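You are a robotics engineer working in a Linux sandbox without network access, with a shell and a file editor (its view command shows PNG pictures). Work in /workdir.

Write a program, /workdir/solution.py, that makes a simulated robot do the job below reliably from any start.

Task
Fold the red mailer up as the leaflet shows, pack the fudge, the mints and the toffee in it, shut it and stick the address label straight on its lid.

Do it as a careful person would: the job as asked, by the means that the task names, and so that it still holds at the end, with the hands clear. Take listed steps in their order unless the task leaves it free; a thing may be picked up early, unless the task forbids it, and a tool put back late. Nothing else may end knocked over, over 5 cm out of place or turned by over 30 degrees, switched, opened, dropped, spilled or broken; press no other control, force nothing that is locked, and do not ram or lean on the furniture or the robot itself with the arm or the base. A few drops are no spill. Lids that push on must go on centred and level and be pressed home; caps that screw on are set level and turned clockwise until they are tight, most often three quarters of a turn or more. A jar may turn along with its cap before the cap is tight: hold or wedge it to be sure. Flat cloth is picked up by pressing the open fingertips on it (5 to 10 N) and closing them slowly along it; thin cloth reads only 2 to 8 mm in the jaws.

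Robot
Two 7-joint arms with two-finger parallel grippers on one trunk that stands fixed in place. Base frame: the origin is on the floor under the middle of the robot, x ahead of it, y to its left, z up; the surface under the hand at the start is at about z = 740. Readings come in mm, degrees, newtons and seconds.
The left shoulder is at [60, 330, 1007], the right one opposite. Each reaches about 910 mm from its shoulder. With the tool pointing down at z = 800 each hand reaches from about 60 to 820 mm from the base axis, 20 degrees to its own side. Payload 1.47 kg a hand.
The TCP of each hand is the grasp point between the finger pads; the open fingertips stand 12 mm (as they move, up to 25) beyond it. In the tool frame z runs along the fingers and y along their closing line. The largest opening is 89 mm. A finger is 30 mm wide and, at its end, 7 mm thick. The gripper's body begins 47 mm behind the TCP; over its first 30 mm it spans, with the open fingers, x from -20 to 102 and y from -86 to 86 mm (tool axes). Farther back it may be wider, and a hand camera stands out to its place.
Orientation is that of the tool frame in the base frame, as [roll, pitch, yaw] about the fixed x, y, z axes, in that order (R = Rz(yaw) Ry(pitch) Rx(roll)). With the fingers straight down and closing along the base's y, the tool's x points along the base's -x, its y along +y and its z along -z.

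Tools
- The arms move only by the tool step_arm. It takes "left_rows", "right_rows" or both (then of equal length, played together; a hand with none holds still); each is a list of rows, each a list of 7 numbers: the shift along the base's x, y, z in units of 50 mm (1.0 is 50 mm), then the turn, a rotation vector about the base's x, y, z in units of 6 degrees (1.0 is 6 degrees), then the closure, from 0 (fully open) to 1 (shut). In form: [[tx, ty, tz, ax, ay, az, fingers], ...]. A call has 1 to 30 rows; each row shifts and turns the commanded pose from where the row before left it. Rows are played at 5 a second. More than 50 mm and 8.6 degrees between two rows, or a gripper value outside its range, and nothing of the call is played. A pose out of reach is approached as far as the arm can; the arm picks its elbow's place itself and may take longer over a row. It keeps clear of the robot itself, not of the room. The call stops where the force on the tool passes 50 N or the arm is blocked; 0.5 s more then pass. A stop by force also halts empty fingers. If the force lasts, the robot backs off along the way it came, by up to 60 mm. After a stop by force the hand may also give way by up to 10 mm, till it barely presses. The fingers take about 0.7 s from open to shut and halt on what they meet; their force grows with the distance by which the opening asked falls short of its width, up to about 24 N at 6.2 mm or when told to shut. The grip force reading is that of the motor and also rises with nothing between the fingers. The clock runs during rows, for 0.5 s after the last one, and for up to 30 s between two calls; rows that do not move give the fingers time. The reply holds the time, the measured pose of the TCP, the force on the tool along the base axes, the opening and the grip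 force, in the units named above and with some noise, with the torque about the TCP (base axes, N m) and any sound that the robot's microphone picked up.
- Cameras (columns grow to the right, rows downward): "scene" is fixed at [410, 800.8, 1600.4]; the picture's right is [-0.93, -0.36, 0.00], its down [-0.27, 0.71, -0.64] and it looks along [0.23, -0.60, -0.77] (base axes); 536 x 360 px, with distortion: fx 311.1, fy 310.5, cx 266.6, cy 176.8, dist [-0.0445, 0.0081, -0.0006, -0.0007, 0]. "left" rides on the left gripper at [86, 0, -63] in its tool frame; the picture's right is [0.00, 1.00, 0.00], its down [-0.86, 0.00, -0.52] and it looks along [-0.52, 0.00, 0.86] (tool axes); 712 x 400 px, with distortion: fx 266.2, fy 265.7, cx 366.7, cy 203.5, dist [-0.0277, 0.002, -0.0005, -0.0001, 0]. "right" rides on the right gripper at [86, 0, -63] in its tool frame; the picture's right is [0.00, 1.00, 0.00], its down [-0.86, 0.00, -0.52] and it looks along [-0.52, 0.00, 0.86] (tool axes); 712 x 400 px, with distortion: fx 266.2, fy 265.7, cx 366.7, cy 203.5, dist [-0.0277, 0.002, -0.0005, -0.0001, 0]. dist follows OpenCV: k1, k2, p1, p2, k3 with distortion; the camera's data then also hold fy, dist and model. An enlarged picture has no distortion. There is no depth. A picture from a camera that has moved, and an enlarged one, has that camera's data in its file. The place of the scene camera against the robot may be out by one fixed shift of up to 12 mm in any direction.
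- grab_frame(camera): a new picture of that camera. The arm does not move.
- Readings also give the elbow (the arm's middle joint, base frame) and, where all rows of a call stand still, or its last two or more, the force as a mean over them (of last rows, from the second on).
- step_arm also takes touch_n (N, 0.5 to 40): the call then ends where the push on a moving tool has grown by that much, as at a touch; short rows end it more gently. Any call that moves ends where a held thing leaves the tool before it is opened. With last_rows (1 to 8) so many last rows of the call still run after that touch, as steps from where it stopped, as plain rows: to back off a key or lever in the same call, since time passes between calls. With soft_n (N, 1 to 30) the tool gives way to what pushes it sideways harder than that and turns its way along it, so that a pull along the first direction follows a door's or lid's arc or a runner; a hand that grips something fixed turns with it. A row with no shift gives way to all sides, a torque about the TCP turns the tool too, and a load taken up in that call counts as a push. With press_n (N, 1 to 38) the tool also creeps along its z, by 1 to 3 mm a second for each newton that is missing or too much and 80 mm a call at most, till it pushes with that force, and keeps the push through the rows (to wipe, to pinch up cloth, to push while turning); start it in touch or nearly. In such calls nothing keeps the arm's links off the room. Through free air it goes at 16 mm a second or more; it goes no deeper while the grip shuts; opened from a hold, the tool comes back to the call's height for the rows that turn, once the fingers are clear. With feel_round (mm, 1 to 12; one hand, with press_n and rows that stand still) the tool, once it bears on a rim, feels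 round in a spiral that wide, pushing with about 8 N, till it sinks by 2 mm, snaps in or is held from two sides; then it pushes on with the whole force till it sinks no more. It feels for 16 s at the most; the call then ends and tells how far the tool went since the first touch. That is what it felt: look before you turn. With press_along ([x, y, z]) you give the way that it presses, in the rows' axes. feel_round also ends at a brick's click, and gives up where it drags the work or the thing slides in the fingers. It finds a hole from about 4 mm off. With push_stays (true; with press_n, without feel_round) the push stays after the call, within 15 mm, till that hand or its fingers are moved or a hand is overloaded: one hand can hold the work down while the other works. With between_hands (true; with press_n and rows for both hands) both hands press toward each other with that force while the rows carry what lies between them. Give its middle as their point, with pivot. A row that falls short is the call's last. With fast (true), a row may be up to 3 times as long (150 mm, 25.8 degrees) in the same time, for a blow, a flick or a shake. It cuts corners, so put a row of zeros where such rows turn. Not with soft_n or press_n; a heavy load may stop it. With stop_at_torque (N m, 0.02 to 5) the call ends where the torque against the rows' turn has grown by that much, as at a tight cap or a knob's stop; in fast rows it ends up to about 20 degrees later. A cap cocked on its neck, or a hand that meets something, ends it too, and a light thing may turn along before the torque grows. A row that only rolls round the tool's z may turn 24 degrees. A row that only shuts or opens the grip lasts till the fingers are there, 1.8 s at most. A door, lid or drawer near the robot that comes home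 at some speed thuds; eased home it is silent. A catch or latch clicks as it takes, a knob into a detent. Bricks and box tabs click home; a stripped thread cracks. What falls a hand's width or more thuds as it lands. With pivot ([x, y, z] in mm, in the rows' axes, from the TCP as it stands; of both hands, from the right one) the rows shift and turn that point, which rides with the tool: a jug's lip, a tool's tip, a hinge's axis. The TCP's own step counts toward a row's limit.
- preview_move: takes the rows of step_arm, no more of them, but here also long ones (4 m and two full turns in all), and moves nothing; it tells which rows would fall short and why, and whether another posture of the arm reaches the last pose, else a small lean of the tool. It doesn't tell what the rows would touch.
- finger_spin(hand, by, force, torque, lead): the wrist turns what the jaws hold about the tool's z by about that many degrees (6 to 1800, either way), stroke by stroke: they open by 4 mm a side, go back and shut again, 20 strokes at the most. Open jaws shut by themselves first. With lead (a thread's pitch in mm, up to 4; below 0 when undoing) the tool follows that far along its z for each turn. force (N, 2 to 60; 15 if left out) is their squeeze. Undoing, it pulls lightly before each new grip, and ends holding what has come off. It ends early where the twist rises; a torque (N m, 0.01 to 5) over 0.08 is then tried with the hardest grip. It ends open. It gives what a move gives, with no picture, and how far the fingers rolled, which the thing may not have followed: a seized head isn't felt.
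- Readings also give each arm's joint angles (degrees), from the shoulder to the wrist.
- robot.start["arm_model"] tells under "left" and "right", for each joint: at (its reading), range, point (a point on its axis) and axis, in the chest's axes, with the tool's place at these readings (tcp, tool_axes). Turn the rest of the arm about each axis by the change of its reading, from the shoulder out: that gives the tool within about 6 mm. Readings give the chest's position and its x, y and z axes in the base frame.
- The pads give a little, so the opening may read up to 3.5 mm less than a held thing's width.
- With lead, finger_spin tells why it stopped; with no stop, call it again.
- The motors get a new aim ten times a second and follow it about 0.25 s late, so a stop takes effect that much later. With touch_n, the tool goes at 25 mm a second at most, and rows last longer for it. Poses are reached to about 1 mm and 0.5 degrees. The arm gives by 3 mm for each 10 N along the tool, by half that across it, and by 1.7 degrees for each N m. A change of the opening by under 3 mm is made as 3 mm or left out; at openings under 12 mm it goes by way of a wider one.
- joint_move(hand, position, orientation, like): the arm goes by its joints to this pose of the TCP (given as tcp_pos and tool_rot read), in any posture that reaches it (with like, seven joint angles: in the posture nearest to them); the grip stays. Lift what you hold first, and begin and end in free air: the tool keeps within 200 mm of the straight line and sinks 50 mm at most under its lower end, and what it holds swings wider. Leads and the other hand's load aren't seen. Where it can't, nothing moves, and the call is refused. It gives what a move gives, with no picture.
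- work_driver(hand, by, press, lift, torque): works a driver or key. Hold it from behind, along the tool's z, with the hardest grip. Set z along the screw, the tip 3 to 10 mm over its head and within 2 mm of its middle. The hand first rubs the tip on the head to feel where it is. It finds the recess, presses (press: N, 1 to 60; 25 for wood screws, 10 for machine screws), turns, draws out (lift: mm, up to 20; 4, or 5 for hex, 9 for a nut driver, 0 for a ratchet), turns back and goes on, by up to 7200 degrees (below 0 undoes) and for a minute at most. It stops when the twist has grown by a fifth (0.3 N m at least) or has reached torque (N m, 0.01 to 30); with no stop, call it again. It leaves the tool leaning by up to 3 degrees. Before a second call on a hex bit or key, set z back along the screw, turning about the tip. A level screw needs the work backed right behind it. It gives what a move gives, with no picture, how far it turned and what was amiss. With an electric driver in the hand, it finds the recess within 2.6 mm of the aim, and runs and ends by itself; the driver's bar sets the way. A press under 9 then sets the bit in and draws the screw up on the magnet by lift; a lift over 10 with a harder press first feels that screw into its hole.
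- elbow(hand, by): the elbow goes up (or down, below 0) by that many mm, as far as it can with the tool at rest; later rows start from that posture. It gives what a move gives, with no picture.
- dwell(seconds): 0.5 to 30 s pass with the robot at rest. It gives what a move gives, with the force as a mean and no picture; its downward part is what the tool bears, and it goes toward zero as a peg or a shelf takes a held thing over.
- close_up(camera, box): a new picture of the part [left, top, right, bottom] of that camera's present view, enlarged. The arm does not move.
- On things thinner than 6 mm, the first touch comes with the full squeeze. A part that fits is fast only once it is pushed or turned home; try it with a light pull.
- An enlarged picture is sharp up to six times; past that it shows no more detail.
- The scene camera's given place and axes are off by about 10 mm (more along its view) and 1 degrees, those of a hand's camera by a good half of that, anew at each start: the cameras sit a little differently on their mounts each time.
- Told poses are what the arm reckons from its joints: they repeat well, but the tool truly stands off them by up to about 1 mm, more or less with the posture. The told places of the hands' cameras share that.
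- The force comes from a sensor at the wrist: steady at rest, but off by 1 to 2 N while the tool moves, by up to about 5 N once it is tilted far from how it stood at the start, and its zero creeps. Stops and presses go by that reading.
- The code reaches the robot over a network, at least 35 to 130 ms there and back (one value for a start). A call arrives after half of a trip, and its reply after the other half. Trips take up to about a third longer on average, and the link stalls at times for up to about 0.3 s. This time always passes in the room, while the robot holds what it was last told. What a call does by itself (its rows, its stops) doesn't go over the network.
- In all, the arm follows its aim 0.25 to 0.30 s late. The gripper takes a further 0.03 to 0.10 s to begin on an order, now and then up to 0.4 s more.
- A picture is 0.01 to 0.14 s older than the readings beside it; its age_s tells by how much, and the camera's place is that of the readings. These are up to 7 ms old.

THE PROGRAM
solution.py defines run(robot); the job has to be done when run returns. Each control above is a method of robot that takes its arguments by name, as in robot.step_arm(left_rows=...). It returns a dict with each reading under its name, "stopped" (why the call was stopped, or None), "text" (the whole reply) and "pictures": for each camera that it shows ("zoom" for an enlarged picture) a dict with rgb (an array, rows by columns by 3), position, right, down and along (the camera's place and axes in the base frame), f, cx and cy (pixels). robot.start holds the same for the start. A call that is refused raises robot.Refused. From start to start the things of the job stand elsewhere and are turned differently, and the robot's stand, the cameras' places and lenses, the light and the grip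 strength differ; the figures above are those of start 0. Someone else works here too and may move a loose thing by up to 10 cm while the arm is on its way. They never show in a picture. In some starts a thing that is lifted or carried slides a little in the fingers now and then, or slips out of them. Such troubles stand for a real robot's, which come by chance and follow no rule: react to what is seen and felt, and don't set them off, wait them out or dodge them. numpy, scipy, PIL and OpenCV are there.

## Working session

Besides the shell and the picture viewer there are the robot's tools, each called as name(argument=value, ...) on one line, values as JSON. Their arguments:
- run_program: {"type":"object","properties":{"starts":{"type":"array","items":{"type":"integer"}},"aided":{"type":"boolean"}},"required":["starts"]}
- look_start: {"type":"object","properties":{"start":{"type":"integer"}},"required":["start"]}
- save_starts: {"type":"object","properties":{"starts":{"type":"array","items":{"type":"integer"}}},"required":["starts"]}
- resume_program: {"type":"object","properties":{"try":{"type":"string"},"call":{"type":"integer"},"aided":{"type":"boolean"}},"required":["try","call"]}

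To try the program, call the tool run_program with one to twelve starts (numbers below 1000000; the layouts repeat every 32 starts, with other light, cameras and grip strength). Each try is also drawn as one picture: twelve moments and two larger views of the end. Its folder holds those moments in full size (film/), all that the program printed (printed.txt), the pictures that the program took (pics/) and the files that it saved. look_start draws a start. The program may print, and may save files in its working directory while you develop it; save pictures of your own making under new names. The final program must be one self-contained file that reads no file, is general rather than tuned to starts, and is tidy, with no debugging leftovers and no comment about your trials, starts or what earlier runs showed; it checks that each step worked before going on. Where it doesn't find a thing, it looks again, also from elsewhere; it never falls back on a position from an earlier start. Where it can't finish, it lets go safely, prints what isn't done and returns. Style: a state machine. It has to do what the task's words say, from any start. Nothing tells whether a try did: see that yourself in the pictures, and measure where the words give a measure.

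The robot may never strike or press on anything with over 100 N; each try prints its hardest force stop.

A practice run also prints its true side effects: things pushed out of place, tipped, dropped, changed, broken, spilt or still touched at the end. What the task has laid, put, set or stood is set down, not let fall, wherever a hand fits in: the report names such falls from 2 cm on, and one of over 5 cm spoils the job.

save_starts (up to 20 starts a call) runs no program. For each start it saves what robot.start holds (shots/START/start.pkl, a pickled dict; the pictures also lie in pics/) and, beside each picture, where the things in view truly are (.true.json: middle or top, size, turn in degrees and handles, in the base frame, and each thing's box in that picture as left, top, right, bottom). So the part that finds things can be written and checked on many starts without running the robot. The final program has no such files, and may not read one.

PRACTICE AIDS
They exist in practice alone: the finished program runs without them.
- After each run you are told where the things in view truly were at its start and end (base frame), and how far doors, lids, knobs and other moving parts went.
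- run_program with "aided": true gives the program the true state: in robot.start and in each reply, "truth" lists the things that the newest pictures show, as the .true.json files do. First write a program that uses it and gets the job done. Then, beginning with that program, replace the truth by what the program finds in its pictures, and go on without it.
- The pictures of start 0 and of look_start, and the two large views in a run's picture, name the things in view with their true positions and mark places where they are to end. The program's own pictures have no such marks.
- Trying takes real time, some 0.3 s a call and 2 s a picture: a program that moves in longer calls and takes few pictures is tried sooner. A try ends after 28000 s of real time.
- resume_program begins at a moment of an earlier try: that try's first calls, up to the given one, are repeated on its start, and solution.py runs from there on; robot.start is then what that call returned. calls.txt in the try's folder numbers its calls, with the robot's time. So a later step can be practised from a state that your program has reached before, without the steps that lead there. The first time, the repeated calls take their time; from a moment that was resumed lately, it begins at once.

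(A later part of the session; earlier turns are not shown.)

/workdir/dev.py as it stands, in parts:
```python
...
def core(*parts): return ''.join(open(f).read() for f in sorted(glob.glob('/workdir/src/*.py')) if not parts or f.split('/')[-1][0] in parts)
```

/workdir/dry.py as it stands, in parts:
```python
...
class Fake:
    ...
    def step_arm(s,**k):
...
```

```bash
cd /workdir && cat paths.py | sed -n 1,70p; grep -n "seesaw\|def lid" -n lib1.py paths.py body.py | head -20
```

```text
def tool(cam,lu=0,lv=0): return Rv([-lv,lu,0])@Rv([0,0,cam])@np.diag([1.,-1,-1])
FING=np.array([[i*x,j*y,z] for x,y,z in [(15,6.5,0),(15,6.5,-25),(9,13,-8.5),(9,13,-25)] for i in (1,-1) for j in (1,-1)])
MIR=np.diag([-1.,1,1])
def mirror(s,pose):
    tip,R,gap=pose
    return (np.asarray(tip,float),R,gap) if s>0 else (MIR@tip,MIR@R@np.diag([1.,-1,1]),gap)
def against(c,n,R):
    n=np.asarray(n,float); return np.asarray(c,float)+n*(1.35-(FING@R.T@n).min())
def earpose(sg,phi):
    I=lambda x,y:float(np.interp(phi,x,y))
    if sg>0:
        R=tool(-90,I([40,90,130,170],[52,32,16,8]),I([20,60,100,170],[0,-8,-15,-23])); r=I([0,60,120],[42,36,34]); z=I([40,110],[13,15])
    else: R=tool(-90,I([60,130],[20,10]),0); r=36; z=12
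    c,s=cosd(phi),sind(phi)
    return against([99.8+r*c,sg*(60-r*s),z],[s,sg*c,0],R),R,0
def chainpose(th,v=-15):
    R=tool(-90,np.interp(th,[45,90],[45,8])); c,s=cosd(th),sind(th)
    return np.array([103.2+106*c,v,1.4+106*s])+np.array([s,0,-c])*np.interp(th,[45,90],[9,12]),R,0
def rollpose(u,z,gap=62,v=-12):
    """u,z: the inner finger's pad edge"""
    return np.array([u+gap/2,v,z]),tool(-90,0,-6),gap
def M(b,s,pose): return b.pose(*mirror(s,pose))
def grip_front(b,h,u=50):
    s=1 if h==R_ else -1; R=tool(0,20)
    b.move(**{h:[M(b,s,(np.array([u+30,-63,110]),R,36)),M(b,s,(np.array([u,-61,21]),R,36))]})
    b.move(**{h:M(b,s,(np.array([u,-59,20]),R,0))},step=1,wait=3,tag='grip')
def ears(b,h,top=176):
    s=1 if h==R_ else -1; P=lambda p:M(b,s,p); sh=lambda p,d:(p[0]+d,p[1],p[2])
    a=earpose(1,-55)
    b.move(**{h:[P(sh(a,(110,0,90))),P(sh(a,(70,0,10))),P(a)]},tag='back0')
    b.move(**{h:[P(earpose(1,p)) for p in list(range(-30,top-5,15))+[top]]},step=12,wait=2,tag='back1'); b.look(other(h))
    e=earpose(1,80)
    b.move(**{h:[P(earpose(1,p)) for p in (160,140,120,100,80)]+[P(sh(e,(25,0,10))),P(sh(e,(45,-30,85)))]},step=20); b.look(other(h))
    a=earpose(-1,-62)
    b.move(**{h:[P(sh(a,(20,0,75))),P(a)]},tag='front0')
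    b.move(**{h:[P(earpose(-1,p)) for p in list(range(-30,top-5,15))+[top]]},step=12,wait=2,tag='front1'); b.look(other(h))
    e=earpose(-1,80)
    b.move(**{h:[P(earpose(-1,p)) for p in (160,140,120,100,80)]+[P(sh(e,(25,0,10))),P(sh(e,(100,0,60)))]},step=20); b.look(other(h))
def side_wall(b,h):
    s=1 if h==R_ else -1; o=other(h); P=lambda p:M(b,s,p); sh=lambda p,d:(p[0]+d,p[1],p[2])
    level=(b.p[o],b.R[o],0); tilt=turned(b,level,(-s*103,0,0),(0,-s,0),6)
    a=chainpose(10)
    b.move(**{h:[P(sh(a,(50,0,50))),P(sh(a,(35,0,-1)))],o:tilt})
    b.move(**{h:[P(sh(a,(0,0,-1))),P(chainpose(15)),P(chainpose(25))],o:[tilt,tilt,level]},step=15)
    b.move(**{h:[P(chainpose(t)) for t in (35,45,55,65,75,85,90)]+[P(rollpose(112,106))]},step=20,wait=1,tag='up')
    b.move(**{h:[P(rollpose(*p)) for p in [(100,105),(85,101),(72,92),(62,80),(56,66)]]},step=10,wait=1,tag='over'); b.look(o)
    W=lambda u,z,g:P((np.array([u,22,z]),tool(-90,0,-40),g))
    b.move(**{h:[P(rollpose(54,45)),W(86,30,62)]},step=10,wait=1,tag='down'); b.look(o)
    latch(b,h)
def latch(b,h):
    s=1 if h==R_ else -1; o=other(h); P=lambda p:M(b,s,p)
    W=lambda u,z,g:P((np.array([u,22,z]),tool(-90,0,-40),g))
    b.move(**{h:[W(90,31,45),W(96,32,28),W(99.8,33,15)]},step=3,wait=1,tag='in'); b.look(o)
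    for n in (12,16,10,20):
        b.move(**{h:W(99.8,33,15)},wait=1)
        r=b.move(**{h:W(99.8,33,0)},wait=3,tag='pinch'); b.look(o); t=r['text']
        r=b.press(h,(0,0,-1),n); b.look(o); t+=r['text']
        r=b.move(**{h:b.by(h,(0,0,0),15)},wait=5,press_n=n,press_along=[0,0,-1],tag='ease'); b.look(o); t+=r['text']
        if 'click' in t: break
    b.move(**{h:W(99.8,30,26)},wait=2); b.move(**{h:[P((np.array([99.8,-20,80]),tool(-90,0,-40),26)),P((np.array([100,-40,130]),tool(-90,0,-10),26))]}); b.look(h)
def let_go(b,h):
    s=1 if h==R_ else -1
    b.move(**{h:b.by(h,(0,0,0),30)},wait=2); b.move(**{h:[b.by(h,(s*30,0,90),30),M(b,s,(np.array([240,0,130]),tool(-90,20),0))]})
def back2(b,target=166):
    RA=ori(90,0,45); R2=ori(90)
    W=[(156,142),(108,157),(68,160),(34,155),(8,148),(-17,138)]
    b.move(right=[b.pose((70,v,z),RA,0) for v,z in W],step=15,tag='w')
    b.move(right=b.pose((40,47,46),R2,0),step=8,tag='slide')
    overfold(b,R_,1,40,R2,target)
    b.move(right=[wallpose(b,1,t,54,40,R2) for t in (150,135,120,105)]+[b.pose((60,110,60),R2,0),b.pose((120,125,130),R2,0),b.pose((240,110,150),R2,0)],step=12); b.look('right')
paths.py:164:def lidface(l,s=95,lean=10,u=0):
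```

```bash
cd /workdir && grep -n "def \|^[A-Z]" lib1.py | head -60; grep -n -A22 "def lift_lid\|def seesaw\|def raise_lid\|def lid_up\|def back1" lib1.py paths.py body.py | head -70
```

```text
4:def Rm(rpy): return Rot.from_euler('xyz',rpy,degrees=True).as_matrix()
5:def Rv(v): return Rot.from_rotvec(np.radians(np.asarray(v,float))).as_matrix()
6:def Rz(a): return Rv([0,0,a])
7:def rv(R): return np.degrees(Rot.from_matrix(R).as_rotvec())
8:def sind(a): return math.sin(math.radians(a))
9:def cosd(a): return math.cos(math.radians(a))
10:def ori(cam,ldir=0,lean=0):
13:def ext(gap): return 55*math.sqrt(1-((gap-18)/110)**2)-30.55
14:HANDS=('left','right'); L,R_=HANDS
17:    def __init__(s,robot):
23:    def rebase(s,h,comp=False):
29:    def take(s,r):
32:    def frame(s,c=None,yaw=None):
36:    def look(s,*cams):
42:    def show(s):
44:    def pose(s,tip,R,gap=0,side=0,off=(0,0,0)):
48:    def tip(s,h):
50:    def split(s,h,p,R):
56:    def between(s,h,a,b,n):
61:    def count(s,h,a,b,step,turn):
65:    def move(s,left=None,right=None,step=40,turn=8,wait=0,tag='',**kw):
96:    def say(s,tag='',hs=HANDS):
99:    def by(s,h,d,gap=None,R=None):
101:    def touch(s,h,d,n=3,**kw):
103:    def hold(s,h,n=12,rows=6):
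105:    def press(s,h,d,n,rows=6):
107:    def ang(s,*names):
109:    def force(s,h): return s.F.T@np.array(s.last.get(h+'_mean force',s.last[h+'_force']))
110:    def load(s,h,d,n,k=1.8,most=12):
118:def run(robot):
124:LAST=[]; LOG=[]
125:def side_of(R,d): return 1 if (R@[0,1,0])@np.asarray(d,float)>0 else -1
126:def arc(r,th,u,sg=-1,off=0):
129:def slack(h,p,R):
132:def drag(b,c1,yaw1,n=10,U=150,V=0):
145:def turned(b,pose,point,axis,ang):
149:def seen(b,*names):
154:def wallpose(b,sg,th,r,u,R):
156:def overfold(b,h,sg,u,R,target,r=50,c=135):
163:def front(b,target=157):
167:    def scoop(th,pre):
173:    def push(th):
177:    def at(c): 
187:def other(h): return L if h==R_ else R_
188:def rod(a,t):
191:    def __init__(s,start,h):
194:    def fk(s,q):
199:    def step(s,q,p,R,w=200,damp=5,bias=None):
205:    def ik(s,q,p,R,like=None,n=60):
211:ARM={}
212:def ready(b,h,pose,q2=-35):
223:MODEL=b'\x80\x02}q\x00(X\t\x00\x00\x00arm_modelq\x01}q\x02(X\x04\x00\x00\x00leftq\x03}q\x04(X\x02\x00\x00\x00atq\x05]q\x06(G@P\xd2\x8f\\(\xf5\xc3G\xc0D\xb9\x99\x99\x99\x99\x9aG\xc0C\x03\xd7\n=p\xa4G@_R\x8f\\(\xf5\xc3G\xc08\x00\x00\x00\x00\x00\x00G@VffffffG\xc0a\xd9\xeb\x85\x1e\xb8ReX\x05\x00\x00\x00rangeq\x07]q\x08(]q\t(G\xc0e\xe0\x00\x00\x00\x00\x00G@e\xe0\x00\x00\x00\x00\x00e]q\n(G\xc0]\x00\x00\x00\x00\x00\x00G@]\x80\x00\x00\x00\x00\x00e]q\x0b(G\xc0e\xe0\x00\x00\x00\x00\x00G@e\xe0\x00\x00\x00\x00\x00e]q\x0c(G\xc0\x08\x00\x00\x00\x00\x00\x00G@f\xa0\x00\x00\x00\x00\x00e]q\r(G\xc0e\xe0\x00\x00\x00\x00\x00G@e\xe0\x00\x00\x00\x00\x00e]q\x0e(G\xc0W\xc0\x00\x00\x00\x00\x00G@f@\x00\x00\x00\x00\x00e]q\x0f(G\xc0e\xe0\x00\x00\x00\x00\x00G@e\xe0\x00\x00\x00\x00\x00eeX\x05\x00\x00\x00pointq\x10]q\x11(]q\x12(G@N\x00\x00\x00\x00\x00\x00G@t\xa0\x00\x00\x00\x00\x00G\x00\x00\x00\x00\x00\x00\x00\x00e]q\x13(G@N\x00\x00\x00\x00\x00\x00G@t\xa0\x00\x00\x00\x00\x00G\x00\x00\x00\x00\x00\x00\x00\x00e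]q\x14(G\xc0-\xcc\xcc\xcc\xcc\xcc\xcdG@\x7f\xcefffffG@ks33333e]q\x15(G@:\xe6fffffG@~\xcc\xcc\xcc\xcc\xcc\xcdG@n\xe0\x00\x00\x00\x00\x00e]q\x16(G@s\xf8\x00\x00\x00\x00\x00G@sq\x99\x99\x99\x99\x9aG@s\xb333333e]q\x17(G@s\xf8\x00\x00\x00\x00\x00G@sq\x99\x99\x99\x99\x9aG@s\xb333333e]q\x18(G@w\xc1\x99\x99\x99\x99\x9aG@p\x9333333G@kFfffffeeX\x04\x00\x00\x00axisq\x19]q\x1a(]q\x1b(G\x00\x00\x00\x00\x00\x00\x00\x00G\x00\x00\x00\x00\x00\x00\x00\x00G\xbf\xf0\x00\x00\x00\x00\x00\x00e]q\x1c(G?\xed\x85\x1e\xb8Q\xeb\x85G?\xd8\xb5\xdc\xc6?\x14\x12G\x00\x00\x00\x00\x00\x00\x00\x00e]q\x1d(G?\xd0[\xc0\x1a6\xe2\xebG\xbf\xe3\x8a\xda\xb9\xf5Y\xb4G\xbf\xe7\xfb\xe7l\x8bC\x96e]q\x1e(G?\xe1\x8c~($\x0bxG?\xe7\\(\xf5\xc2\x8f\\G\xbf\xda\x19e+\xd3\xc3ae]q\x1f(G\xbf\xe9\x85\x1e\xb8Q\xeb\x85G?\xe3N;\xcd5\xa8XG?~Ov_\xd8\xad\xace]q (G?\xe3N;\xcd5\xa8XG?\xe9\x85\x1e\xb8Q\xeb\x85G\xbfR\x05\xbc\x01\xa3n/e]q!(G?M}\xbfH\x7f\xcb\x92G?F\xf0\x06\x8d\xb8\xba\xc7G?\xf0\x00\x00\x00\x00\x00\x00eeX\x06\x00\x00\x00slidesq"]q#(\x89\x89\x89\x89\x89\x89\x89eX\x03\x00\x00\x00tcpq$]q%(G@w\xbefffffG@p\x91\x99\x99\x99\x99\x9aG@Q\x19\x99\x99\x99\x99\x9aeX\t\x00\x00\x00tool_axesq&]q\'(]q((G\xbf\xf0\x00\x00\x00\x00\x00\x00G\xbfV\xf0\x06\x8d\xb8\xba\xc7G?M}\xbfH\x7f\xcb\x92e]q)(G\xbfV\xf0\x06\x8d\xb8\xba\xc7G?\xf0\x00\x00\x00\x00\x00\x00G\xbfF\xf0\x06\x8d\xb8\xba\xc7e]q*(G\xbfM}\xbfH\x7f\xcb\x92G\xbfF\xf0\x06\x8d\xb8\xba\xc7G\xbf\xf0\x00\x00\x00\x00\x00\x00eeuX\x05\x00\x00\x00rightq+}q,(h\x05]q-(G@\x18\xd7\n=p\xa3\xd7G@2\x91\xeb\x85\x1e\xb8RG@<\x1e\xb8Q\xeb\x85\x1fG@T\x9c(\xf5\xc2\x8f\\G\xc0!u\xc2\x8f\\(\xf6G@TI\x99\x99\x99\x99\x9aG\xc0b0\xf5\xc2\x8f\\)eh\x07]q.(]q/(G\xc0e\xe0\x00\x00\x00\x00\x00G@e\xe0\x00\x00\x00\x00\x00e]q0(G\xc0]\x00\x00\x00\x00\x00\x00G@]\x80\x00\x00\x00\x00\x00e]q1(G\xc0e\xe0\x00\x00\x00\x00\x00G@e\xe0\x00\x00\x00\x00\x00e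]q2(G\xc0\x08\x00\x00\x00\x00\x00\x00G@f\xa0\x00\x00\x00\x00\x00e]q3(G\xc0e\xe0\x00\x00\x00\x00\x00G@e\xe0\x00\x00\x00\x00\x00e]q4(G\xc0W\xc0\x00\x00\x00\x00\x00G@f@\x00\x00\x00\x00\x00e]q5(G\xc0e\xe0\x00\x00\x00\x00\x00G@e\xe0\x00\x00\x00\x00\x00eeh\x10]q6(]q7(G@N\x00\x00\x00\x00\x00\x00G\xc0t\xa0\x00\x00\x00\x00\x00G\x00\x00\x00\x00\x00\x00\x00\x00e]q8(G@N\x00\x00\x00\x00\x00\x00G\xc0t\xa0\x00\x00\x00\x00\x00G\x00\x00\x00\x00\x00\x00\x00\x00e]q9(G@c\x19\x99\x99\x99\x99\x9aG\xc0s\xfefffffG@q[33333e]q:(G@h6fffffG\xc0r)\x99\x99\x99\x99\x9aG@pp\x00\x00\x00\x00\x00e]q;(G@~\x9333333G\xc0Y\x9333333G@q\xe0\x00\x00\x00\x00\x00e]q<(G@~\x9333333G\xc0Y\x9333333G@q\xe0\x00\x00\x00\x00\x00e]q=(G@\x81?33333G\xc0M\xa6fffffG@g\xa0\x00\x00\x00\x00\x00eeh\x19]q>(]q?(G\x00\x00\x00\x00\x00\x00\x00\x00G\x00\x00\x00\x00\x00\x00\x00\x00G?\xf0\x00\x00\x00\x00\x00\x00e]q@(G\xbf\xbb\xb2\xfe\xc5m\\\xfbG?\xef\xcf\xaa\xcd\x9e\x83\xe4G\x00\x00\x00\x00\x00\x00\x00\x00e]qA(G?\xd4C,\xa5zxlG?\xa1\xa9\xfb\xe7l\x8bDG?\xeeU2a|\x1b\xdae]qB(G\xbf\xe1Dg8\x1d}\xbfG?\xea\x83\x12n\x97\x8dPG?\xc36z\x0f\x90\x96\xbce]qC(G?\xea\x14z\xe1G\xae\x14G?\xe1\xe0\xde\xd2\x88\xcepG\xbf\xc3\xaf\xb7\xe9\x0f\xf9re]qD(G\xbf\xe2\x17\xc1\xbd\xa5\x11\x9dG?\xead\xc2\xf87\xb4\xa2G?*6\xe2\xeb\x1cC-e]qE(G\xbf\x1a6\xe2\xeb\x1cC-G?\x1a6\xe2\xeb\x1cC-G\xbf\xf0\x00\x00\x00\x00\x00\x00eeh"]qF(\x89\x89\x89\x89\x89\x89\x89eh$]qG(G@\x81?33333G\xc0M\xa6fffffG@C\x99\x99\x99\x99\x99\x9aeh&]qH(]qI(G\xbf\xf0\x00\x00\x00\x00\x00\x00G?J6\xe2\xeb\x1cC-G?\x1a6\xe2\xeb\x1cC-e]qJ(G?J6\xe2\xeb\x1cC-G?\xf0\x00\x00\x00\x00\x00\x00G?\x1a6\xe2\xeb\x1cC-e]qK(G\xbf\x1a6\xe2\xeb\x1cC-G?\x1a6\xe2\xeb\x1cC-G\xbf\xf0\x00\x00\x00\x00\x00\x00eeuuX\x0e\x00\x00\x00chest positionqL]qM(G\xbf\xb9\x99\x99\x99\x99\x99\x9aG?\xb9\x99\x99\x99\x99\x99\x9aG@\x8fx\x00\x00\x00\x00\x00eu.'
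```

View /workdir/runs/053_start0/film.png

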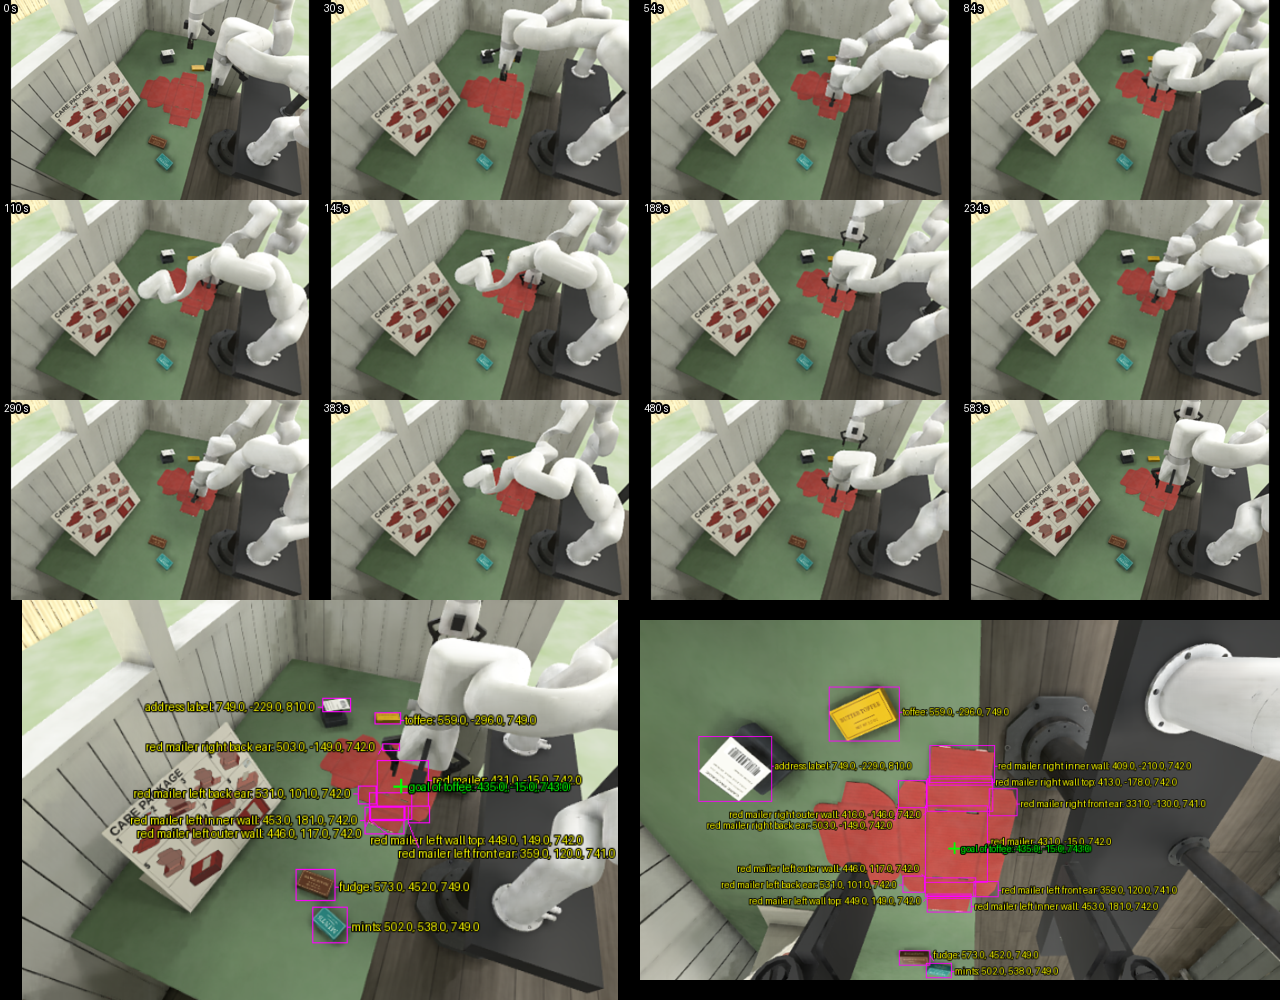

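```bash
cd /workdir && ls runs/053_start0 runs/053_start0/film; ls runs/040_start0; grep -l "seesaw\|tilt" runs/*/solution.py 2>/dev/null | tr '\n' ' '; grep -n "def " paths.py | cut -c1-100
```

```text
runs/053_start0:
calls.txt
film
film.png
fits.pkl
log.txt
pics
printed.txt
snaps.pkl
solution.py

runs/053_start0/film:
00_0s.png
01_30s.png
02_54s.png
03_84s.png
04_110s.png
05_145s.png
06_188s.png
07_234s.png
08_290s.png
09_383s.png
10_480s.png
11_583s.png
calls.txt
film
film.png
log.pkl
pics
printed.txt
solution.py
state.pkl
runs/006_start0/solution.py runs/007_start0/solution.py runs/008_start0/solution.py runs/009_start0/solution.py runs/010_start0/solution.py runs/011_start0/solution.py runs/012_start0/solution.py runs/013_start0/solution.py runs/014_start0/solution.py runs/015_start0/solution.py runs/016_start0/solution.py runs/017_start0/solution.py runs/018_start0/solution.py runs/019_start0/solution.py runs/020_start0/solution.py runs/021_start0/solution.py runs/022_start0/solution.py runs/023_start0/solution.py runs/024_start0/solution.py runs/025_start0/solution.py runs/026_start0/solution.py runs/027_start0/solution.py runs/028_start0/solution.py runs/029_start0/solution.py runs/030_start0/solution.py runs/031_start0/solution.py runs/032_start0/solution.py runs/033_start0/solution.py runs/034_start16/solution.py runs/034_start21/solution.py runs/034_start22/solution.py runs/034_start29/solution.py runs/035_start0/solution.py runs/036_start0/solution.py runs/037_start0/solution.py runs/038_start0/solution.py runs/039_start0/solution.py runs/040_start0/solution.py runs/041_start0/solution.py runs/042_start0/solution.py runs/043_start0/solution.py runs/044_start0/solution.py runs/045_start0/solution.py runs/046_start0/solution.py runs/047_start0/solution.py runs/048_start0/solution.py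 runs/049_start0/solution.py runs/050_start0/solution.py runs/052_start0/solution.py runs/052_start4/solution.py runs/053_start0/solution.py runs/053_start4/solution.py 1:def tool(cam,lu=0,lv=0): return Rv([-lv,lu,0])@Rv([0,0,cam])@np.diag([1.,-1,-1])
4:def mirror(s,pose):
7:def against(c,n,R):
9:def earpose(sg,phi):
16:def chainpose(th,v=-15):
19:def rollpose(u,z,gap=62,v=-12):
22:def M(b,s,pose): return b.pose(*mirror(s,pose))
23:def grip_front(b,h,u=50):
27:def ears(b,h,top=176):
39:def side_wall(b,h):
50:def latch(b,h):
61:def let_go(b,h):
64:def back2(b,target=166):
71:def front2(b,target=166):
76:    def scoop(th,pre):
81:    def push(th):
85:    def at(c): 
95:def nudge(b,h):
99:def pack(b,name,u):
114:def away(b,h):
116:def spread(b,h):
121:def hold_flap(b,h):
125:def wing(b,h,top=176):
133:def drop_flap(b,h):
136:def backstop(b,h):
139:def flappose(lid,flap,r=36):
144:def tuck(b,h):
156:def hinge(l): return np.array([0,59-114.3*sind(l),59.7+114.3*cosd(l)])
157:def edgepose(l,f,lean=10,u=0):
161:def flapface(l,f,r=30,lean=10,u=0):
164:def lidface(l,s=95,lean=10,u=0):
167:def zoom(b,h,P,half):
```

```bash
cd /workdir && for r in 006 007 008 009 010 011 012; do echo == $r; grep -n "tilt\|seesaw" runs/${r}_start0/solution.py | cut -c1-240; done | head -50; python3 - <<'E'
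from PIL import Image
a=Image.open('/workdir/runs/053_start0/film/05_145s.png');print(a.size)
E
```

```text
== 006
41:        print('  TRUTH',' '.join(f"{k[11:].replace('right ','R').replace('left ','L').replace(' ','_')}={t['now']:.0f}" for k,t in sorted(s.now.items()) if 'now' in t), *[f"{k}:{t['centre']},{t['yaw']},{t['tilt']}" for k,t in s.now.items
== 007
41:        print('  TRUTH',' '.join(f"{k[11:].replace('right ','R').replace('left ','L').replace(' ','_')}={t['now']:.0f}" for k,t in sorted(s.now.items()) if 'now' in t), *[f"{k}:{t['centre']},{t['yaw']},{t['tilt']}" for k,t in s.now.items
== 008
41:        print('  TRUTH',' '.join(f"{k[11:].replace('right ','R').replace('left ','L').replace(' ','_')}={t['now']:.0f}" for k,t in sorted(s.now.items()) if 'now' in t), *[f"{k}:{t['centre']},{t['yaw']},{t['tilt']}" for k,t in s.now.items
== 009
41:        print('  TRUTH',' '.join(f"{k[11:].replace('right ','R').replace('left ','L').replace(' ','_')}={t['now']:.0f}" for k,t in sorted(s.now.items()) if 'now' in t), *[f"{k}:{t['centre']},{t['yaw']},{t['tilt']}" for k,t in s.now.items
== 010
41:        print('  TRUTH',' '.join(f"{k[11:].replace('right ','R').replace('left ','L').replace(' ','_')}={t['now']:.0f}" for k,t in sorted(s.now.items()) if 'now' in t), *[f"{k}:{t['centre']},{t['yaw']},{t['tilt']}" for k,t in s.now.items
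== 011
41:        print('  TRUTH',' '.join(f"{k[11:].replace('right ','R').replace('left ','L').replace(' ','_')}={t['now']:.0f}" for k,t in sorted(s.now.items()) if 'now' in t), *[f"{k}:{t['centre']},{t['yaw']},{t['tilt']}" for k,t in s.now.items
== 012
42:        print('  TRUTH',' '.join(f"{k[11:].replace('right ','R').replace('left ','L').replace(' ','_')}={t['now']:.0f}" for k,t in sorted(s.now.items()) if 'now' in t), *[f"{k}:{t['centre']},{t['yaw']},{t['tilt']}" for k,t in s.now.items
(640, 400)
```

```bash
cd /workdir && for r in 003 004 005 006 007 008 009 010 011 012; do echo == $r; awk '/^def (job|body|main|work|go)\(/{p=1} p' runs/${r}_start0/solution.py | grep -v "^MODEL" | cut -c1-200 | grep -n -i "turned\|edge" | head -8; done; head -5 runs/012_start0/calls.txt | cut -c1-200; cat body.py | head -30 | cut -c1-200
```

```text
== 003
== 004
== 005
== 006
== 007
== 008
== 009
== 010
== 011
== 012
1 6.7 s step_arm
2 8.1 s step_arm
3 8.1 s grab_frame
4 9.4 s step_arm
5 11.4 s step_arm
def run(robot):
    import pickle,time
    H=Hands(robot); T={}
    def look(*cams):
        for c in cams:
            r=robot.grab_frame(camera=c)
            for t in r.get('truth',[]): T[t['name']]=t
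        if 'first' not in T: T['first']=1; print({k:(type(v).__name__ if k=='rgb' else v) for k,v in r['pictures'][c].items()})
    views=[at(230,380,340,tool(-90,0,-10),OPEN),at(230,450,320,tool(180),OPEN),at(200,520,300,tool(90),OPEN)]
    H.bring({h:ROOM.place(views,SIDE[h]) for h in HANDS},250)
    for v in views:
        H.move({h:ROOM.place(v,SIDE[h]) for h in HANDS},wait=1); look(*HANDS)
    print(H.reading['clock'],H.joints(LEFT),H.joints(RIGHT))
    look('scene')
    t=T['red mailer']; box=Frame(*t['centre'][:2],t['yaw']); c=box.world([0,40,0])
    h=LEFT if c[1]>0 else RIGHT
    H.move({OTHER[h]:ROOM.place(at(380,420,300,tool(90),OPEN),SIDE[OTHER[h]])})
    d=wrap(-90-box.yaw); cam=180-d/2
    P=lambda k,z:Pose(c+[-50*k,0,z],tool(cam+d*k),OPEN)
    way=[P(k,3) for k in (0,.25,.5,.75,1)]
    H.bring({h:[P(0,60)]+way},100); H.move({h:P(0,7)}); H.press(h,15)
    z=H.aim[h].tip[2]-TABLE; print('z',z,H.force(h))
    H.move({h:[P(k,z) for k in (.25,.5,.75,1)]},step=10,twist=4,wait=2,press_n=15,press_along=[0,0,-1])
    print(H.reading['text'][-600:])
    H.move({h:H.by(h,z=60)})
    H.bring({k:ROOM.place(views[2:],SIDE[k]) for k in HANDS},200); H.move({h:H.aim[h]},wait=1); look(*HANDS)
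    t=T['red mailer']; e=Frame(*t['centre'][:2],t['yaw'])
    print('RESULT',d,e.world([0,40,0])-c,e.yaw,H.reading['clock'])
```

```bash
cd /workdir && grep -n -i "turned(b" runs/0{0,1,2}*/solution.py | grep -v "def turned" | cut -c1-260 | head -20; grep -l -i "back wall\|back_wall" runs/00*/printed.txt
```

```text
runs/022_start0/solution.py:156:    b.move(left=[turned(b,flat,(0,ve,0),(1,0,0),a) for a in (6,12,18,24)],turn=3,wait=2,tag='tilt'); b.look('right')
runs/022_start0/solution.py:158:    b.move(left=[turned(b,flat,(0,ve,0),(1,0,0),a) for a in (18,12,6,0)],turn=3,wait=2,tag='flat'); b.look('right')
runs/023_start0/solution.py:153:    b.move(left=[turned(b,flat,(0,ve,0),(1,0,0),a) for a in (6,12,18,25)],turn=3,wait=2,tag='tilt'); b.look('left')
runs/023_start0/solution.py:155:    b.move(left=[turned(b,flat,(0,ve,0),(1,0,0),a) for a in (18,12,6,0,-3)],turn=3,wait=2,tag='flat'); b.look('left')
runs/024_start0/solution.py:158:    b.move(left=[turned(b,flat,(0,ve,0),(1,0,0),a) for a in (6,12,18,25)],turn=3,wait=2,tag='tilt'); b.look('left')
runs/024_start0/solution.py:160:    b.move(left=[turned(b,flat,(0,ve,0),(1,0,0),a) for a in (18,12,6,0,-3)],turn=3,wait=2,tag='flat'); b.look('left')
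runs/029_start0/solution.py:225:    level=(b.p[o],b.R[o],0); tilt=turned(b,level,(-s*103,0,0),(0,-s,0),6)
runs/003_start0/printed.txt
runs/006_start0/printed.txt
runs/007_start0/printed.txt
runs/008_start0/printed.txt
runs/009_start0/printed.txt
```

```bash
cd /workdir && sed -n 145,170p runs/024_start0/solution.py | cut -c1-260; cut -c1-230 runs/024_start0/printed.txt | head -40
```

```text
    return (c+Q@(pose[0]-c),Q@pose[1],pose[2])
def seen(b,*names):
    for c in ('left','right','scene'):
        b.take(b.r.grab_frame(camera=c))
        if all('red mailer '+n in b.now for n in names): break
    b.show()
def go(robot):
    b=B(robot); b.frame()
    ve=372-b.o[0]
    RB=ori(0); RA=ori(90,0,45)
    b.move(left=b.pose((-30,-63,60),RB,88.7),right=b.pose((150,215,170),RA,0))
    b.move(left=b.pose((-30,-63,7),RB,88.7)); b.move(left=b.pose((-30,-63,0),RB,88.7),step=3,wait=1)
    flat=(b.p[L],b.R[L],88.7)
    b.move(left=[turned(b,flat,(0,ve,0),(1,0,0),a) for a in (6,12,18,25)],turn=3,wait=2,tag='tilt'); b.look('left')
    b.move(right=[b.pose((120,222,108),RA,0),b.pose((70,222,62),RA,0)],step=15,tag='under'); b.look('left')
    b.move(left=[turned(b,flat,(0,ve,0),(1,0,0),a) for a in (18,12,6,0,-3)],turn=3,wait=2,tag='flat'); b.look('left')
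    b.hold(L,20)
    W=[(196,114),(156,142),(108,157),(68,160),(34,155)]
    for v,z in W:
        b.move(right=b.pose((70,v,z),RA,0),step=10,wait=2,tag=f'w{v}'); b.look('left')
    b.move(right=[b.pose((70,v,z),RA,0) for v,z in W[::-1]],step=15,wait=2); b.look('left'); b.frame()
    RS=ori(-90,180,25)
    b.move(left=[b.by(L,(0,0,60)),b.pose((-190,0,70),RS,0),b.pose((-190,0,10),RS,0)])
    b.hold(L,22); b.look('left')
    b.move(right=[b.pose((70,v,z),RA,0) for v,z in W[1:]+[(8,148),(-17,138)]],step=10,wait=2,tag=f'w'); b.look('right')
    R2=ori(90)
  41.2 tilt       l [-29.9 -63.6   7.9] F[-1.  -0.5  2.8] g89.1
  TRUTH front_wall=-5 red mailer:[446.0, 74.0, 767.0],-90.0,20
  43.9 under      r [ 71.2 221.1  62.1] F[ 0.1 -0.5  0.3] g0.0
  TRUTH front_wall=-5 red mailer:[446.0, 75.0, 767.0],-90.0,20
  47.0 flat       l [-30.2 -58.3   4.1] F[-2.2  1.8  8.7] g90.1
  TRUTH back_wall=21 front_wall=2 lid=11 red mailer:[449.0, 75.0, 743.0],-89.0,2
  49.1 hold       l [-30.2 -56.7   1.7] F[-3.8  0.3 18.4] g89.8
  51.4 w196       r [ 71.2 196.  115.4] F[ 2.1  0.2 -0.8] g0.0
  TRUTH back_wall=41 front_wall=-2 lid=10 red mailer:[450.0, 76.0, 742.0],-89.0,0
  53.5 w156       r [ 71.4 155.8 143. ] F[ 1.2  0.3 -0.7] g0.0
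  TRUTH back_wall=56 front_wall=-2 lid=10 red mailer:[450.0, 75.0, 742.0],-89.0,0
  56.1 w108       r [ 70.5 108.  158.1] F[ 0.2  0.5 -0.2] g0.0
  TRUTH back_wall=73 front_wall=-2 lid=10 red mailer:[450.0, 75.0, 742.0],-89.0,0
  58.2 w68        r [ 71.   67.9 161.2] F[-0.3  0.6  0.2] g0.0
  TRUTH back_wall=87 front_wall=-2 lid=9 red mailer:[450.0, 75.0, 742.0],-89.0,0
  60.1 w34        r [ 71.1  34.1 156.3] F[0.5 0.7 0.3] g0.0
  TRUTH back_wall=100 front_wall=-2 lid=9 red mailer:[450.0, 75.0, 742.0],-89.0,0
  TRUTH back_wall=48 front_wall=-2 lid=1 red mailer:[450.0, 75.0, 742.0],-89.0,0
  70.4 hold       l [-191.2   -5.5    3.4] F[-2.3 -5.4 18.4] g0.0
  TRUTH lid=1 red mailer:[449.0, 76.0, 742.0],-88.0,0
  76.7 w          r [ 71.2 -18.  139.3] F[-0.1  0.5  0.6] g0.0
  TRUTH lid=6 red mailer:[449.0, 76.0, 742.0],-89.0,0
  78.8 slide      r [ 64.5  -4.9 121.3] F[-0.   0.2  1. ] g0.0
  TRUTH lid=6 red mailer:[449.0, 76.0, 742.0],-89.0,0
  80.9 slide      r [ 58.5   7.8 102.7] F[0.3 0.3 1.3] g0.0
  TRUTH lid=5 red mailer:[449.0, 76.0, 742.0],-89.0,0
  83.1 slide      r [53.6 20.5 84.3] F[0.3 0.4 1.5] g0.0
  TRUTH back_wall=122 lid=5 red mailer:[449.0, 76.0, 742.0],-89.0,0
  85.2 slide      r [46.9 33.5 66.1] F[0.1 0.7 1.9] g0.0
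  TRUTH back_wall=122 lid=3 red mailer:[449.0, 76.0, 742.0],-89.0,0
  87.3 slide      r [41.4 46.  48.1] F[0.8 1.7 2.1] g0.0
  TRUTH back_wall=122 lid=1 red mailer:[449.0, 76.0, 742.0],-89.0,0
  88.8 o130       r [41.2 39.3 44.2] F[0.8 2.5 1. ] g0.0
  TRUTH back_wall=130 lid=1 red mailer:[448.0, 76.0, 742.0],-89.0,0
  90.5 o140       r [40.6 34.8 39.6] F[1.3 3.5 4. ] g0.0
  TRUTH back_wall=137 Lback_ear=-2 lid=1 Rback_ear=-2 red mailer:[448.0, 76.0, 741.0],-89.0,0
  92.0 o148       r [40.1 32.6 36.9] F[3.  4.1 8.6] g0.0
  TRUTH back_wall=140 Lback_ear=-7 lid=1 Rback_ear=-7 red mailer:[448.0, 76.0, 741.0],-89.0,0
  93.5 o154       r [40.3 30.6 34.3] F[ 4.   3.8 12.3] g0.0
  TRUTH back_wall=144 Lback_ear=-15 lid=1 Rback_ear=-15 red mailer:[448.0, 76.0, 741.0],-89.0,0
```

View /workdir/runs/053_start0/film/05_145s.png

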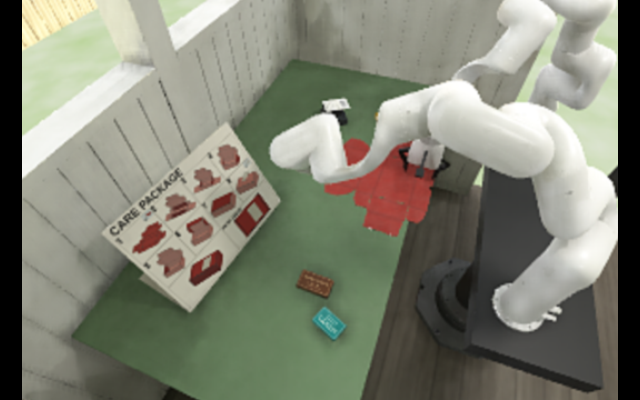

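```bash
cd /workdir && sed -n 150,156p runs/053_start4/calls.txt; grep -n "NOTE" runs/053_start4/log.txt | grep -v "held thing" | cut -c1-400; sed -n 120,148p runs/053_start4/log.txt | cut -c1-170; ls runs/053_start4/film
```

```text
150 255.7 s step_arm
151 257.5 s step_arm
152 258.8 s step_arm
153 260.2 s step_arm
154 261.6 s step_arm
155 263.4 s step_arm
156 263.5 s grab_frame
154:154 259s step_ place_blank:1353 drag:1184 |l [-87.  -7.   6.] F[-0. -0.  1.] g0 |r [ 92. -12.   6.] F[ 0. -0.  2.] g0 NOTE stopped in row 4 (left hand): the force on the tool passed its limit at 50 N (the readings are from after the stop); the commanded pose is now the mea
233:233 396s step_ place_blank:1353 drag:1184 |l [-88.  -3.   6.] F[-0.  0.  1.] g0 |r [ 93. -10.   6.] F[-0. -0.  3.] g0 NOTE stopped in row 4 (left hand): the force on the tool passed its limit at 50 N (the readings are from after the stop); the commanded pose is now the mea
247:247 414s step_ place_blank:1353 drag:1184 |l [-85.   2.   6.] F[-0. -1.  3.] g0 |r [95. -8.  6.] F[1. 1. 1.] g0 NOTE stopped in row 4 (left hand): the force on the tool passed its limit at 50 N (the readings are from after the stop); the commanded pose is now the mea
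259:259 428s step_ place_blank:1353 drag:1184 |l [-87.   1.   6.] F[0. 0. 0.] g0 |r [ 92. -10.   6.] F[-0.  0.  1.] g0 NOTE stopped in row 4 (left hand): the force on the tool passed its limit at 50 N (the readings are from after the stop); the commanded pose is now the mea
120 198s step_ place_blank:1343 watch:1110 look:1099 bring:323 |l [-192.   15.  210.] F[0. 0. 0.] g88 |r [187. -16. 210.] F[-1. -0.  0.] g89
121 198s grab_ place_blank:1343 watch:1110 look:1100 view:1096 left
122 198s grab_ place_blank:1343 watch:1110 look:1100 view:1096 right
123 201s step_ place_blank:1352 bring:323 |l [-89. -12.  10.] F[-0.  0.  0.] g0 |r [ 90. -13.  10.] F[-0.  0.  0.] g0
124 202s step_ place_blank:1353 drag:1177 |l [-89. -12.   6.] F[0. 0. 0.] g0 |r [ 91. -12.   6.] F[0. 0. 2.] g0
125 204s step_ place_blank:1353 drag:1179 |l [-89. -12.   5.] F[-2. -2.  7.] g0 |r [ 90. -12.   5.] F[ 1. -2.  7.] g0
126 206s step_ place_blank:1353 drag:1184 |l [-84.  -4.   6.] F[-2. -2.  6.] g0 |r [ 95. -16.   6.] F[-2.  3.  6.] g0
127 206s step_ place_blank:1353 drag:1187 |l [-82.  -4.   6.] F[-2. -1.  7.] g0 |r [ 97. -21.   5.] F[-2.  3.  7.] g0
128 208s step_ place_blank:1353 drag:1188 |l [-82.  -4.  64.] F[ 0. -0.  0.] g0 |r [100. -24.  62.] F[-0. -0.  0.] g0
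129 209s step_ place_blank:1343 watch:1110 look:1099 bring:323 |l [-190.   -1.  211.] F[-0. -0.  0.] g89 |r [192.  -4. 209.] F[-1.  0.  0.] g89
130 209s grab_ place_blank:1343 watch:1110 look:1100 view:1096 left
131 209s grab_ place_blank:1343 watch:1110 look:1100 view:1096 right
132 213s step_ lift_lid:1370 start:1167 bring:323 |l [-110.  -62.  130.] F[-0. -0.  0.] g86
133 217s step_ lift_lid:1370 start:1169 |l [-50. -63.   9.] F[0. 0. 0.] g86
134 220s step_ lift_lid:1371 start:1167 bring:323 |r [152. 212. 169.] F[-1. -0.  0.] g0
135 222s step_ lift_lid:1372 |l [-50. -62.   3.] F[-2. -1.  6.] g87
136 223s step_ lift_lid:1373 |l [-49. -62.   3.] F[ 0. -0.  3.] g86 NOTE stopped in row 4 (left hand): the held thing left the tool; the commanded pose is now the measure
137 225s step_ lift_lid:1373 |l [-50. -63.   4.] F[-0. -1.  3.] g86
138 228s step_ lift_lid:1374 |r [ 73. 219.  62.] F[0. 1. 1.] g0
139 231s step_ lift_lid:1375 |l [-49. -59.   4.] F[-1.  1.  6.] g87
140 233s step_ lift_lid:1376 press:299 |l [-48. -56.   1.] F[-3.  4. 13.] g89
141 239s step_ lift_lid:1377 |r [ 73.  30. 154.] F[-1.  0.  1.] g0
142 243s step_ lift_lid:1378 |r [177. 192. 113.] F[-1.  0.  0.] g0
143 243s step_ lift_lid:1379 |l [-50. -62.  43.] F[-0.  0. -0.] g85 NOTE stopped in row 2 (left hand): the held thing left the tool; the commanded pose is now the measure
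144 246s step_ lift_lid:1379 |l [-110.  -62.  129.] F[-0.  0.  0.] g85
145 250s step_ check:1289 watch:1110 look:1099 bring:323 |l [-192.    7.  209.] F[ 0. -0.  0.] g88 |r [191. -11. 209.] F[-1.  1.  0.] g89
146 250s grab_ check:1289 watch:1110 look:1100 view:1096 left
147 250s grab_ check:1289 watch:1110 look:1100 view:1096 right
148 252s step_ place_blank:1343 watch:1110 look:1099 bring:323 |l [-193.   16.  209.] F[0. 0. 0.] g88 |r [188. -20. 209.] F[-1.  0.  0.] g89
00_0s.png
01_28s.png
02_47s.png
03_70s.png
04_93s.png
05_123s.png
06_146s.png
07_187s.png
08_239s.png
09_300s.png
10_352s.png
11_435s.png
```

```bash
cd /workdir && cat dev.py && python3 - <<'E'
import dev
s=dev.core()+'''
def run(robot):
    np.set_printoptions(suppress=True, precision=1, linewidth=200)
    r=robot.start
    def show(r):
        for h in HANDS: print(h[0], np.array(r[h+'_tcp_pos']), np.array(r[h+'_force']), np.array(r[h+'_joint angles']), np.array(r[h+'_elbow']))
    show(r)
    for k in range(6):
        r=robot.step_arm(left_rows=[[0.06,-0.03,0,0,0,-0.15,1]],right_rows=[[0.0,-0.03,0,0,0,-0.15,1]],press_n=7,press_along=[0,0,-1]); show(r); print(r['stopped'])
    robot.grab_frame(camera='left')
'''
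open('solution.py','w').write(s)
E
```

```text
"""development helpers: assemble sources"""
import glob,sys
def core(*parts): return ''.join(open(f).read() for f in sorted(glob.glob('/workdir/src/*.py')) if not parts or f.split('/')[-1][0] in parts)
```

resume_program(try="053_start4", call=151, aided=true)

```text
start 4: the program ran to its end; ended at 266 s after 7 calls; force stops 0; side effects: care box is still touched; care box left side is still touched; picture: runs/054_start4/film.png
truly, at the start (base frame, mm): red mailer middle [411.0, -45.0, 741.0], turned -61.0 degrees; fudge middle [419.0, 270.0, 749.0], turned -141.0 degrees; red mailer inside top [414.0, -43.0, 743.0], turned -61.0 degrees; mints middle [574.0, 265.0, 749.0], turned -159.0 degrees; toffee middle [344.0, -304.0, 749.0], turned -110.0 degrees; address label middle [680.0, -353.0, 810.0], turned -82.0 degrees; red mailer left outer wall middle [347.0, 72.0, 741.0], turned to -0.0 degrees (shut 90.0, open 0.0); red mailer left wall top middle [332.0, 100.0, 741.0], turned to 0.0 degrees (shut 90.0, open 0.0); red mailer left back ear middle [427.0, 107.0, 741.0], turned to 0.0 degrees (shut 90.0, open 0.0); red mailer right front ear middle [395.0, -197.0, 741.0], turned to -0.0 degrees (shut 90.0, open 0.0); red mailer left inner wall middle [317.0, 128.0, 741.0], turned to 0.0 degrees (shut 90.0, open 0.0); red mailer right outer wall middle [474.0, -161.0, 741.0], turned to -0.0 degrees (shut 90.0, open 0.0); red mailer right wall top middle [489.0, -190.0, 741.0], turned to 0.0 degrees (shut 90.0, open 0.0); red mailer right inner wall middle [505.0, -218.0, 741.0], turned to 0.0 degrees (shut 90.0, open 0.0); red mailer left front ear middle [274.0, 25.0, 741.0],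 turned to -0.0 degrees (shut 90.0, open 0.0); red mailer front wall middle [334.0, -87.0, 741.0], turned to 0.0 degrees (shut 90.0, open 0.0)
truly, at the end (base frame, mm): red mailer middle [347.0, -15.0, 742.0], turned -96.0 degrees; fudge middle [493.0, 400.0, 749.0], turned -141.0 degrees; red mailer inside top [351.0, -15.0, 744.0], turned -96.0 degrees; mints middle [574.0, 265.0, 749.0], turned -159.0 degrees; address label middle [680.0, -353.0, 810.0], turned -82.0 degrees; red mailer left outer wall middle [362.0, 117.0, 742.0], turned to -1.5 degrees (shut 90.0, open 0.0); red mailer right outer wall middle [332.0, -146.0, 742.0], turned to 0.6 degrees (shut 90.0, open 0.0); red mailer left wall top middle [366.0, 149.0, 741.0], turned to 1.0 degrees (shut 90.0, open 0.0); red mailer left front ear middle [275.0, 120.0, 742.0], turned to 1.3 degrees (shut 90.0, open 0.0); red mailer right wall top middle [329.0, -178.0, 742.0], turned to 0.1 degrees (shut 90.0, open 0.0); red mailer right back ear middle [413.0, -149.0, 759.0], turned to 0.0 degrees (shut 90.0, open 0.0); red mailer left inner wall middle [369.0, 181.0, 742.0], turned to 0.6 degrees (shut 90.0, open 0.0); red mailer right front ear middle [247.0, -130.0, 740.0], turned to 0.3 degrees (shut 90.0, open 0.0); red mailer left back ear middle [441.0, 101.0, 760.0], turned to 0.4 degrees (shut 90.0, open 0.0); red mailer back wall middle [429.0, -24.0, 760.0], turned to 38.7 degrees (shut 90.0, open 0.0); red mailer front wall middle [260.0, -5.0, 740.0], turned to -3.6 degrees (shut 90.0, open 0.0)
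truly, parts that move: red mailer left outer wall turns from 90 (shut) to 0 (open) degrees: -0 at the start, -1.7 to 0.9 on the way, -1.5 at the end; red mailer left wall top turns from 90 (shut) to 0 (open) degrees: 0 at the start, 0 to 1 on the way, 1 at the end; red mailer left back ear turns from 90 (shut) to 0 (open) degrees: 0 at the start, 0 to 0.4 on the way, 0.4 at the end; red mailer right front ear turns from 90 (shut) to 0 (open) degrees: -0 at the start, -0 to 0.3 on the way, 0.3 at the end; red mailer left inner wall turns from 90 (shut) to 0 (open) degrees: 0 at the start, 0 to 0.6 on the way, 0.6 at the end; red mailer right outer wall turns from 90 (shut) to 0 (open) degrees: -0 at the start, -0 to 0.6 on the way, 0.6 at the end; red mailer right wall top turns from 90 (shut) to 0 (open) degrees: 0 at the start, 0 to 0.1 on the way, 0.1 at the end; red mailer right inner wall turns from 90 (shut) to 0 (open) degrees: 0 at the start, 0 to 0 on the way, -0 at the end
l [317.2 106.4 768.5] [-1.5  1.   6.6] [ 17.1   8.5  14.2 144.8  26.5  42.5 108.7] [ 145.  290. 1289.]
r [337.9 -87.2 768.9] [-1.3 -1.3  7. ] [-12.5   6.4  50.5 153.3   4.3  18.8 118.6] [ 133.1 -305.1 1294.8]
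l [318.5 105.2 768.2] [-3.7  2.9  7.8] [ 17.1   8.9  14.2 144.2  25.9  42.9 108.3] [ 148.  289. 1289.]
r [338.1 -87.4 769. ] [-0.9  1.7  6.4] [-12.9   6.3  50.9 153.5   5.6  18.5 118.3] [ 133.1 -305.1 1294.8]
None
l [321.5 104.5 768.5] [-4.3  1.7  8.5] [ 17.1   9.6  14.1 143.3  25.5  43.3 107.8] [ 151.2  289.  1287. ]
r [338.8 -89.3 769.1] [0.8 1.5 5.4] [-12.9   6.   50.8 153.9   6.   18.  118.9] [ 130.8 -305.  1295. ]
None
l [324.7 102.7 768.4] [-3.3  1.4  6.3] [ 17.3  10.2  14.  142.3  24.2  43.9 108.1] [ 154.   286.9 1285.9]
r [338.8 -89.4 769.1] [0.8 3.  6.9] [-12.9   5.8  50.9 154.2   6.4  17.4 119.2] [ 130.2 -304.  1295. ]
None
l [327.4 101.2 768.4] [-3.8  2.3  7.9] [ 17.3  10.9  13.9 141.4  23.6  44.4 107.6] [ 157.1  287.  1285.2]
r [339.2 -90.7 769.2] [0.6 3.  7.6] [-12.7   5.6  50.6 154.3   6.4  17.5 120.1] [ 128.9 -304.  1295.1]
None
l [331.3  99.2 768.6] [-2.9  1.7  6.9] [ 17.3  11.5  13.9 140.5  23.3  44.6 107.2] [ 160.   286.  1284.1]
r [338.6 -92.8 769.2] [1.3 2.3 4.5] [-12.8   5.2  50.6 154.6   7.   17.6 120.5] [ 127.1 -304.  1296.1]
None
l [334.1  98.1 768.4] [-2.4  0.8  6.2] [ 17.4  12.3  13.7 139.3  22.3  45.4 107.2] [ 162.8  284.9 1282. ]
r [339.3 -93.9 769.1] [0.5 3.7 7. ] [-13.3   5.2  50.9 154.7   8.4  17.5 119.9] [ 127.1 -304.  1296.1]
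None
```

```bash
cd /workdir && python3 - <<'E'
from PIL import Image
a=Image.open('/workdir/runs/054_start4/film.png');a.crop((0,600,1280,1000)).save('pics/m.png')
E
```

```text
(no output)
```

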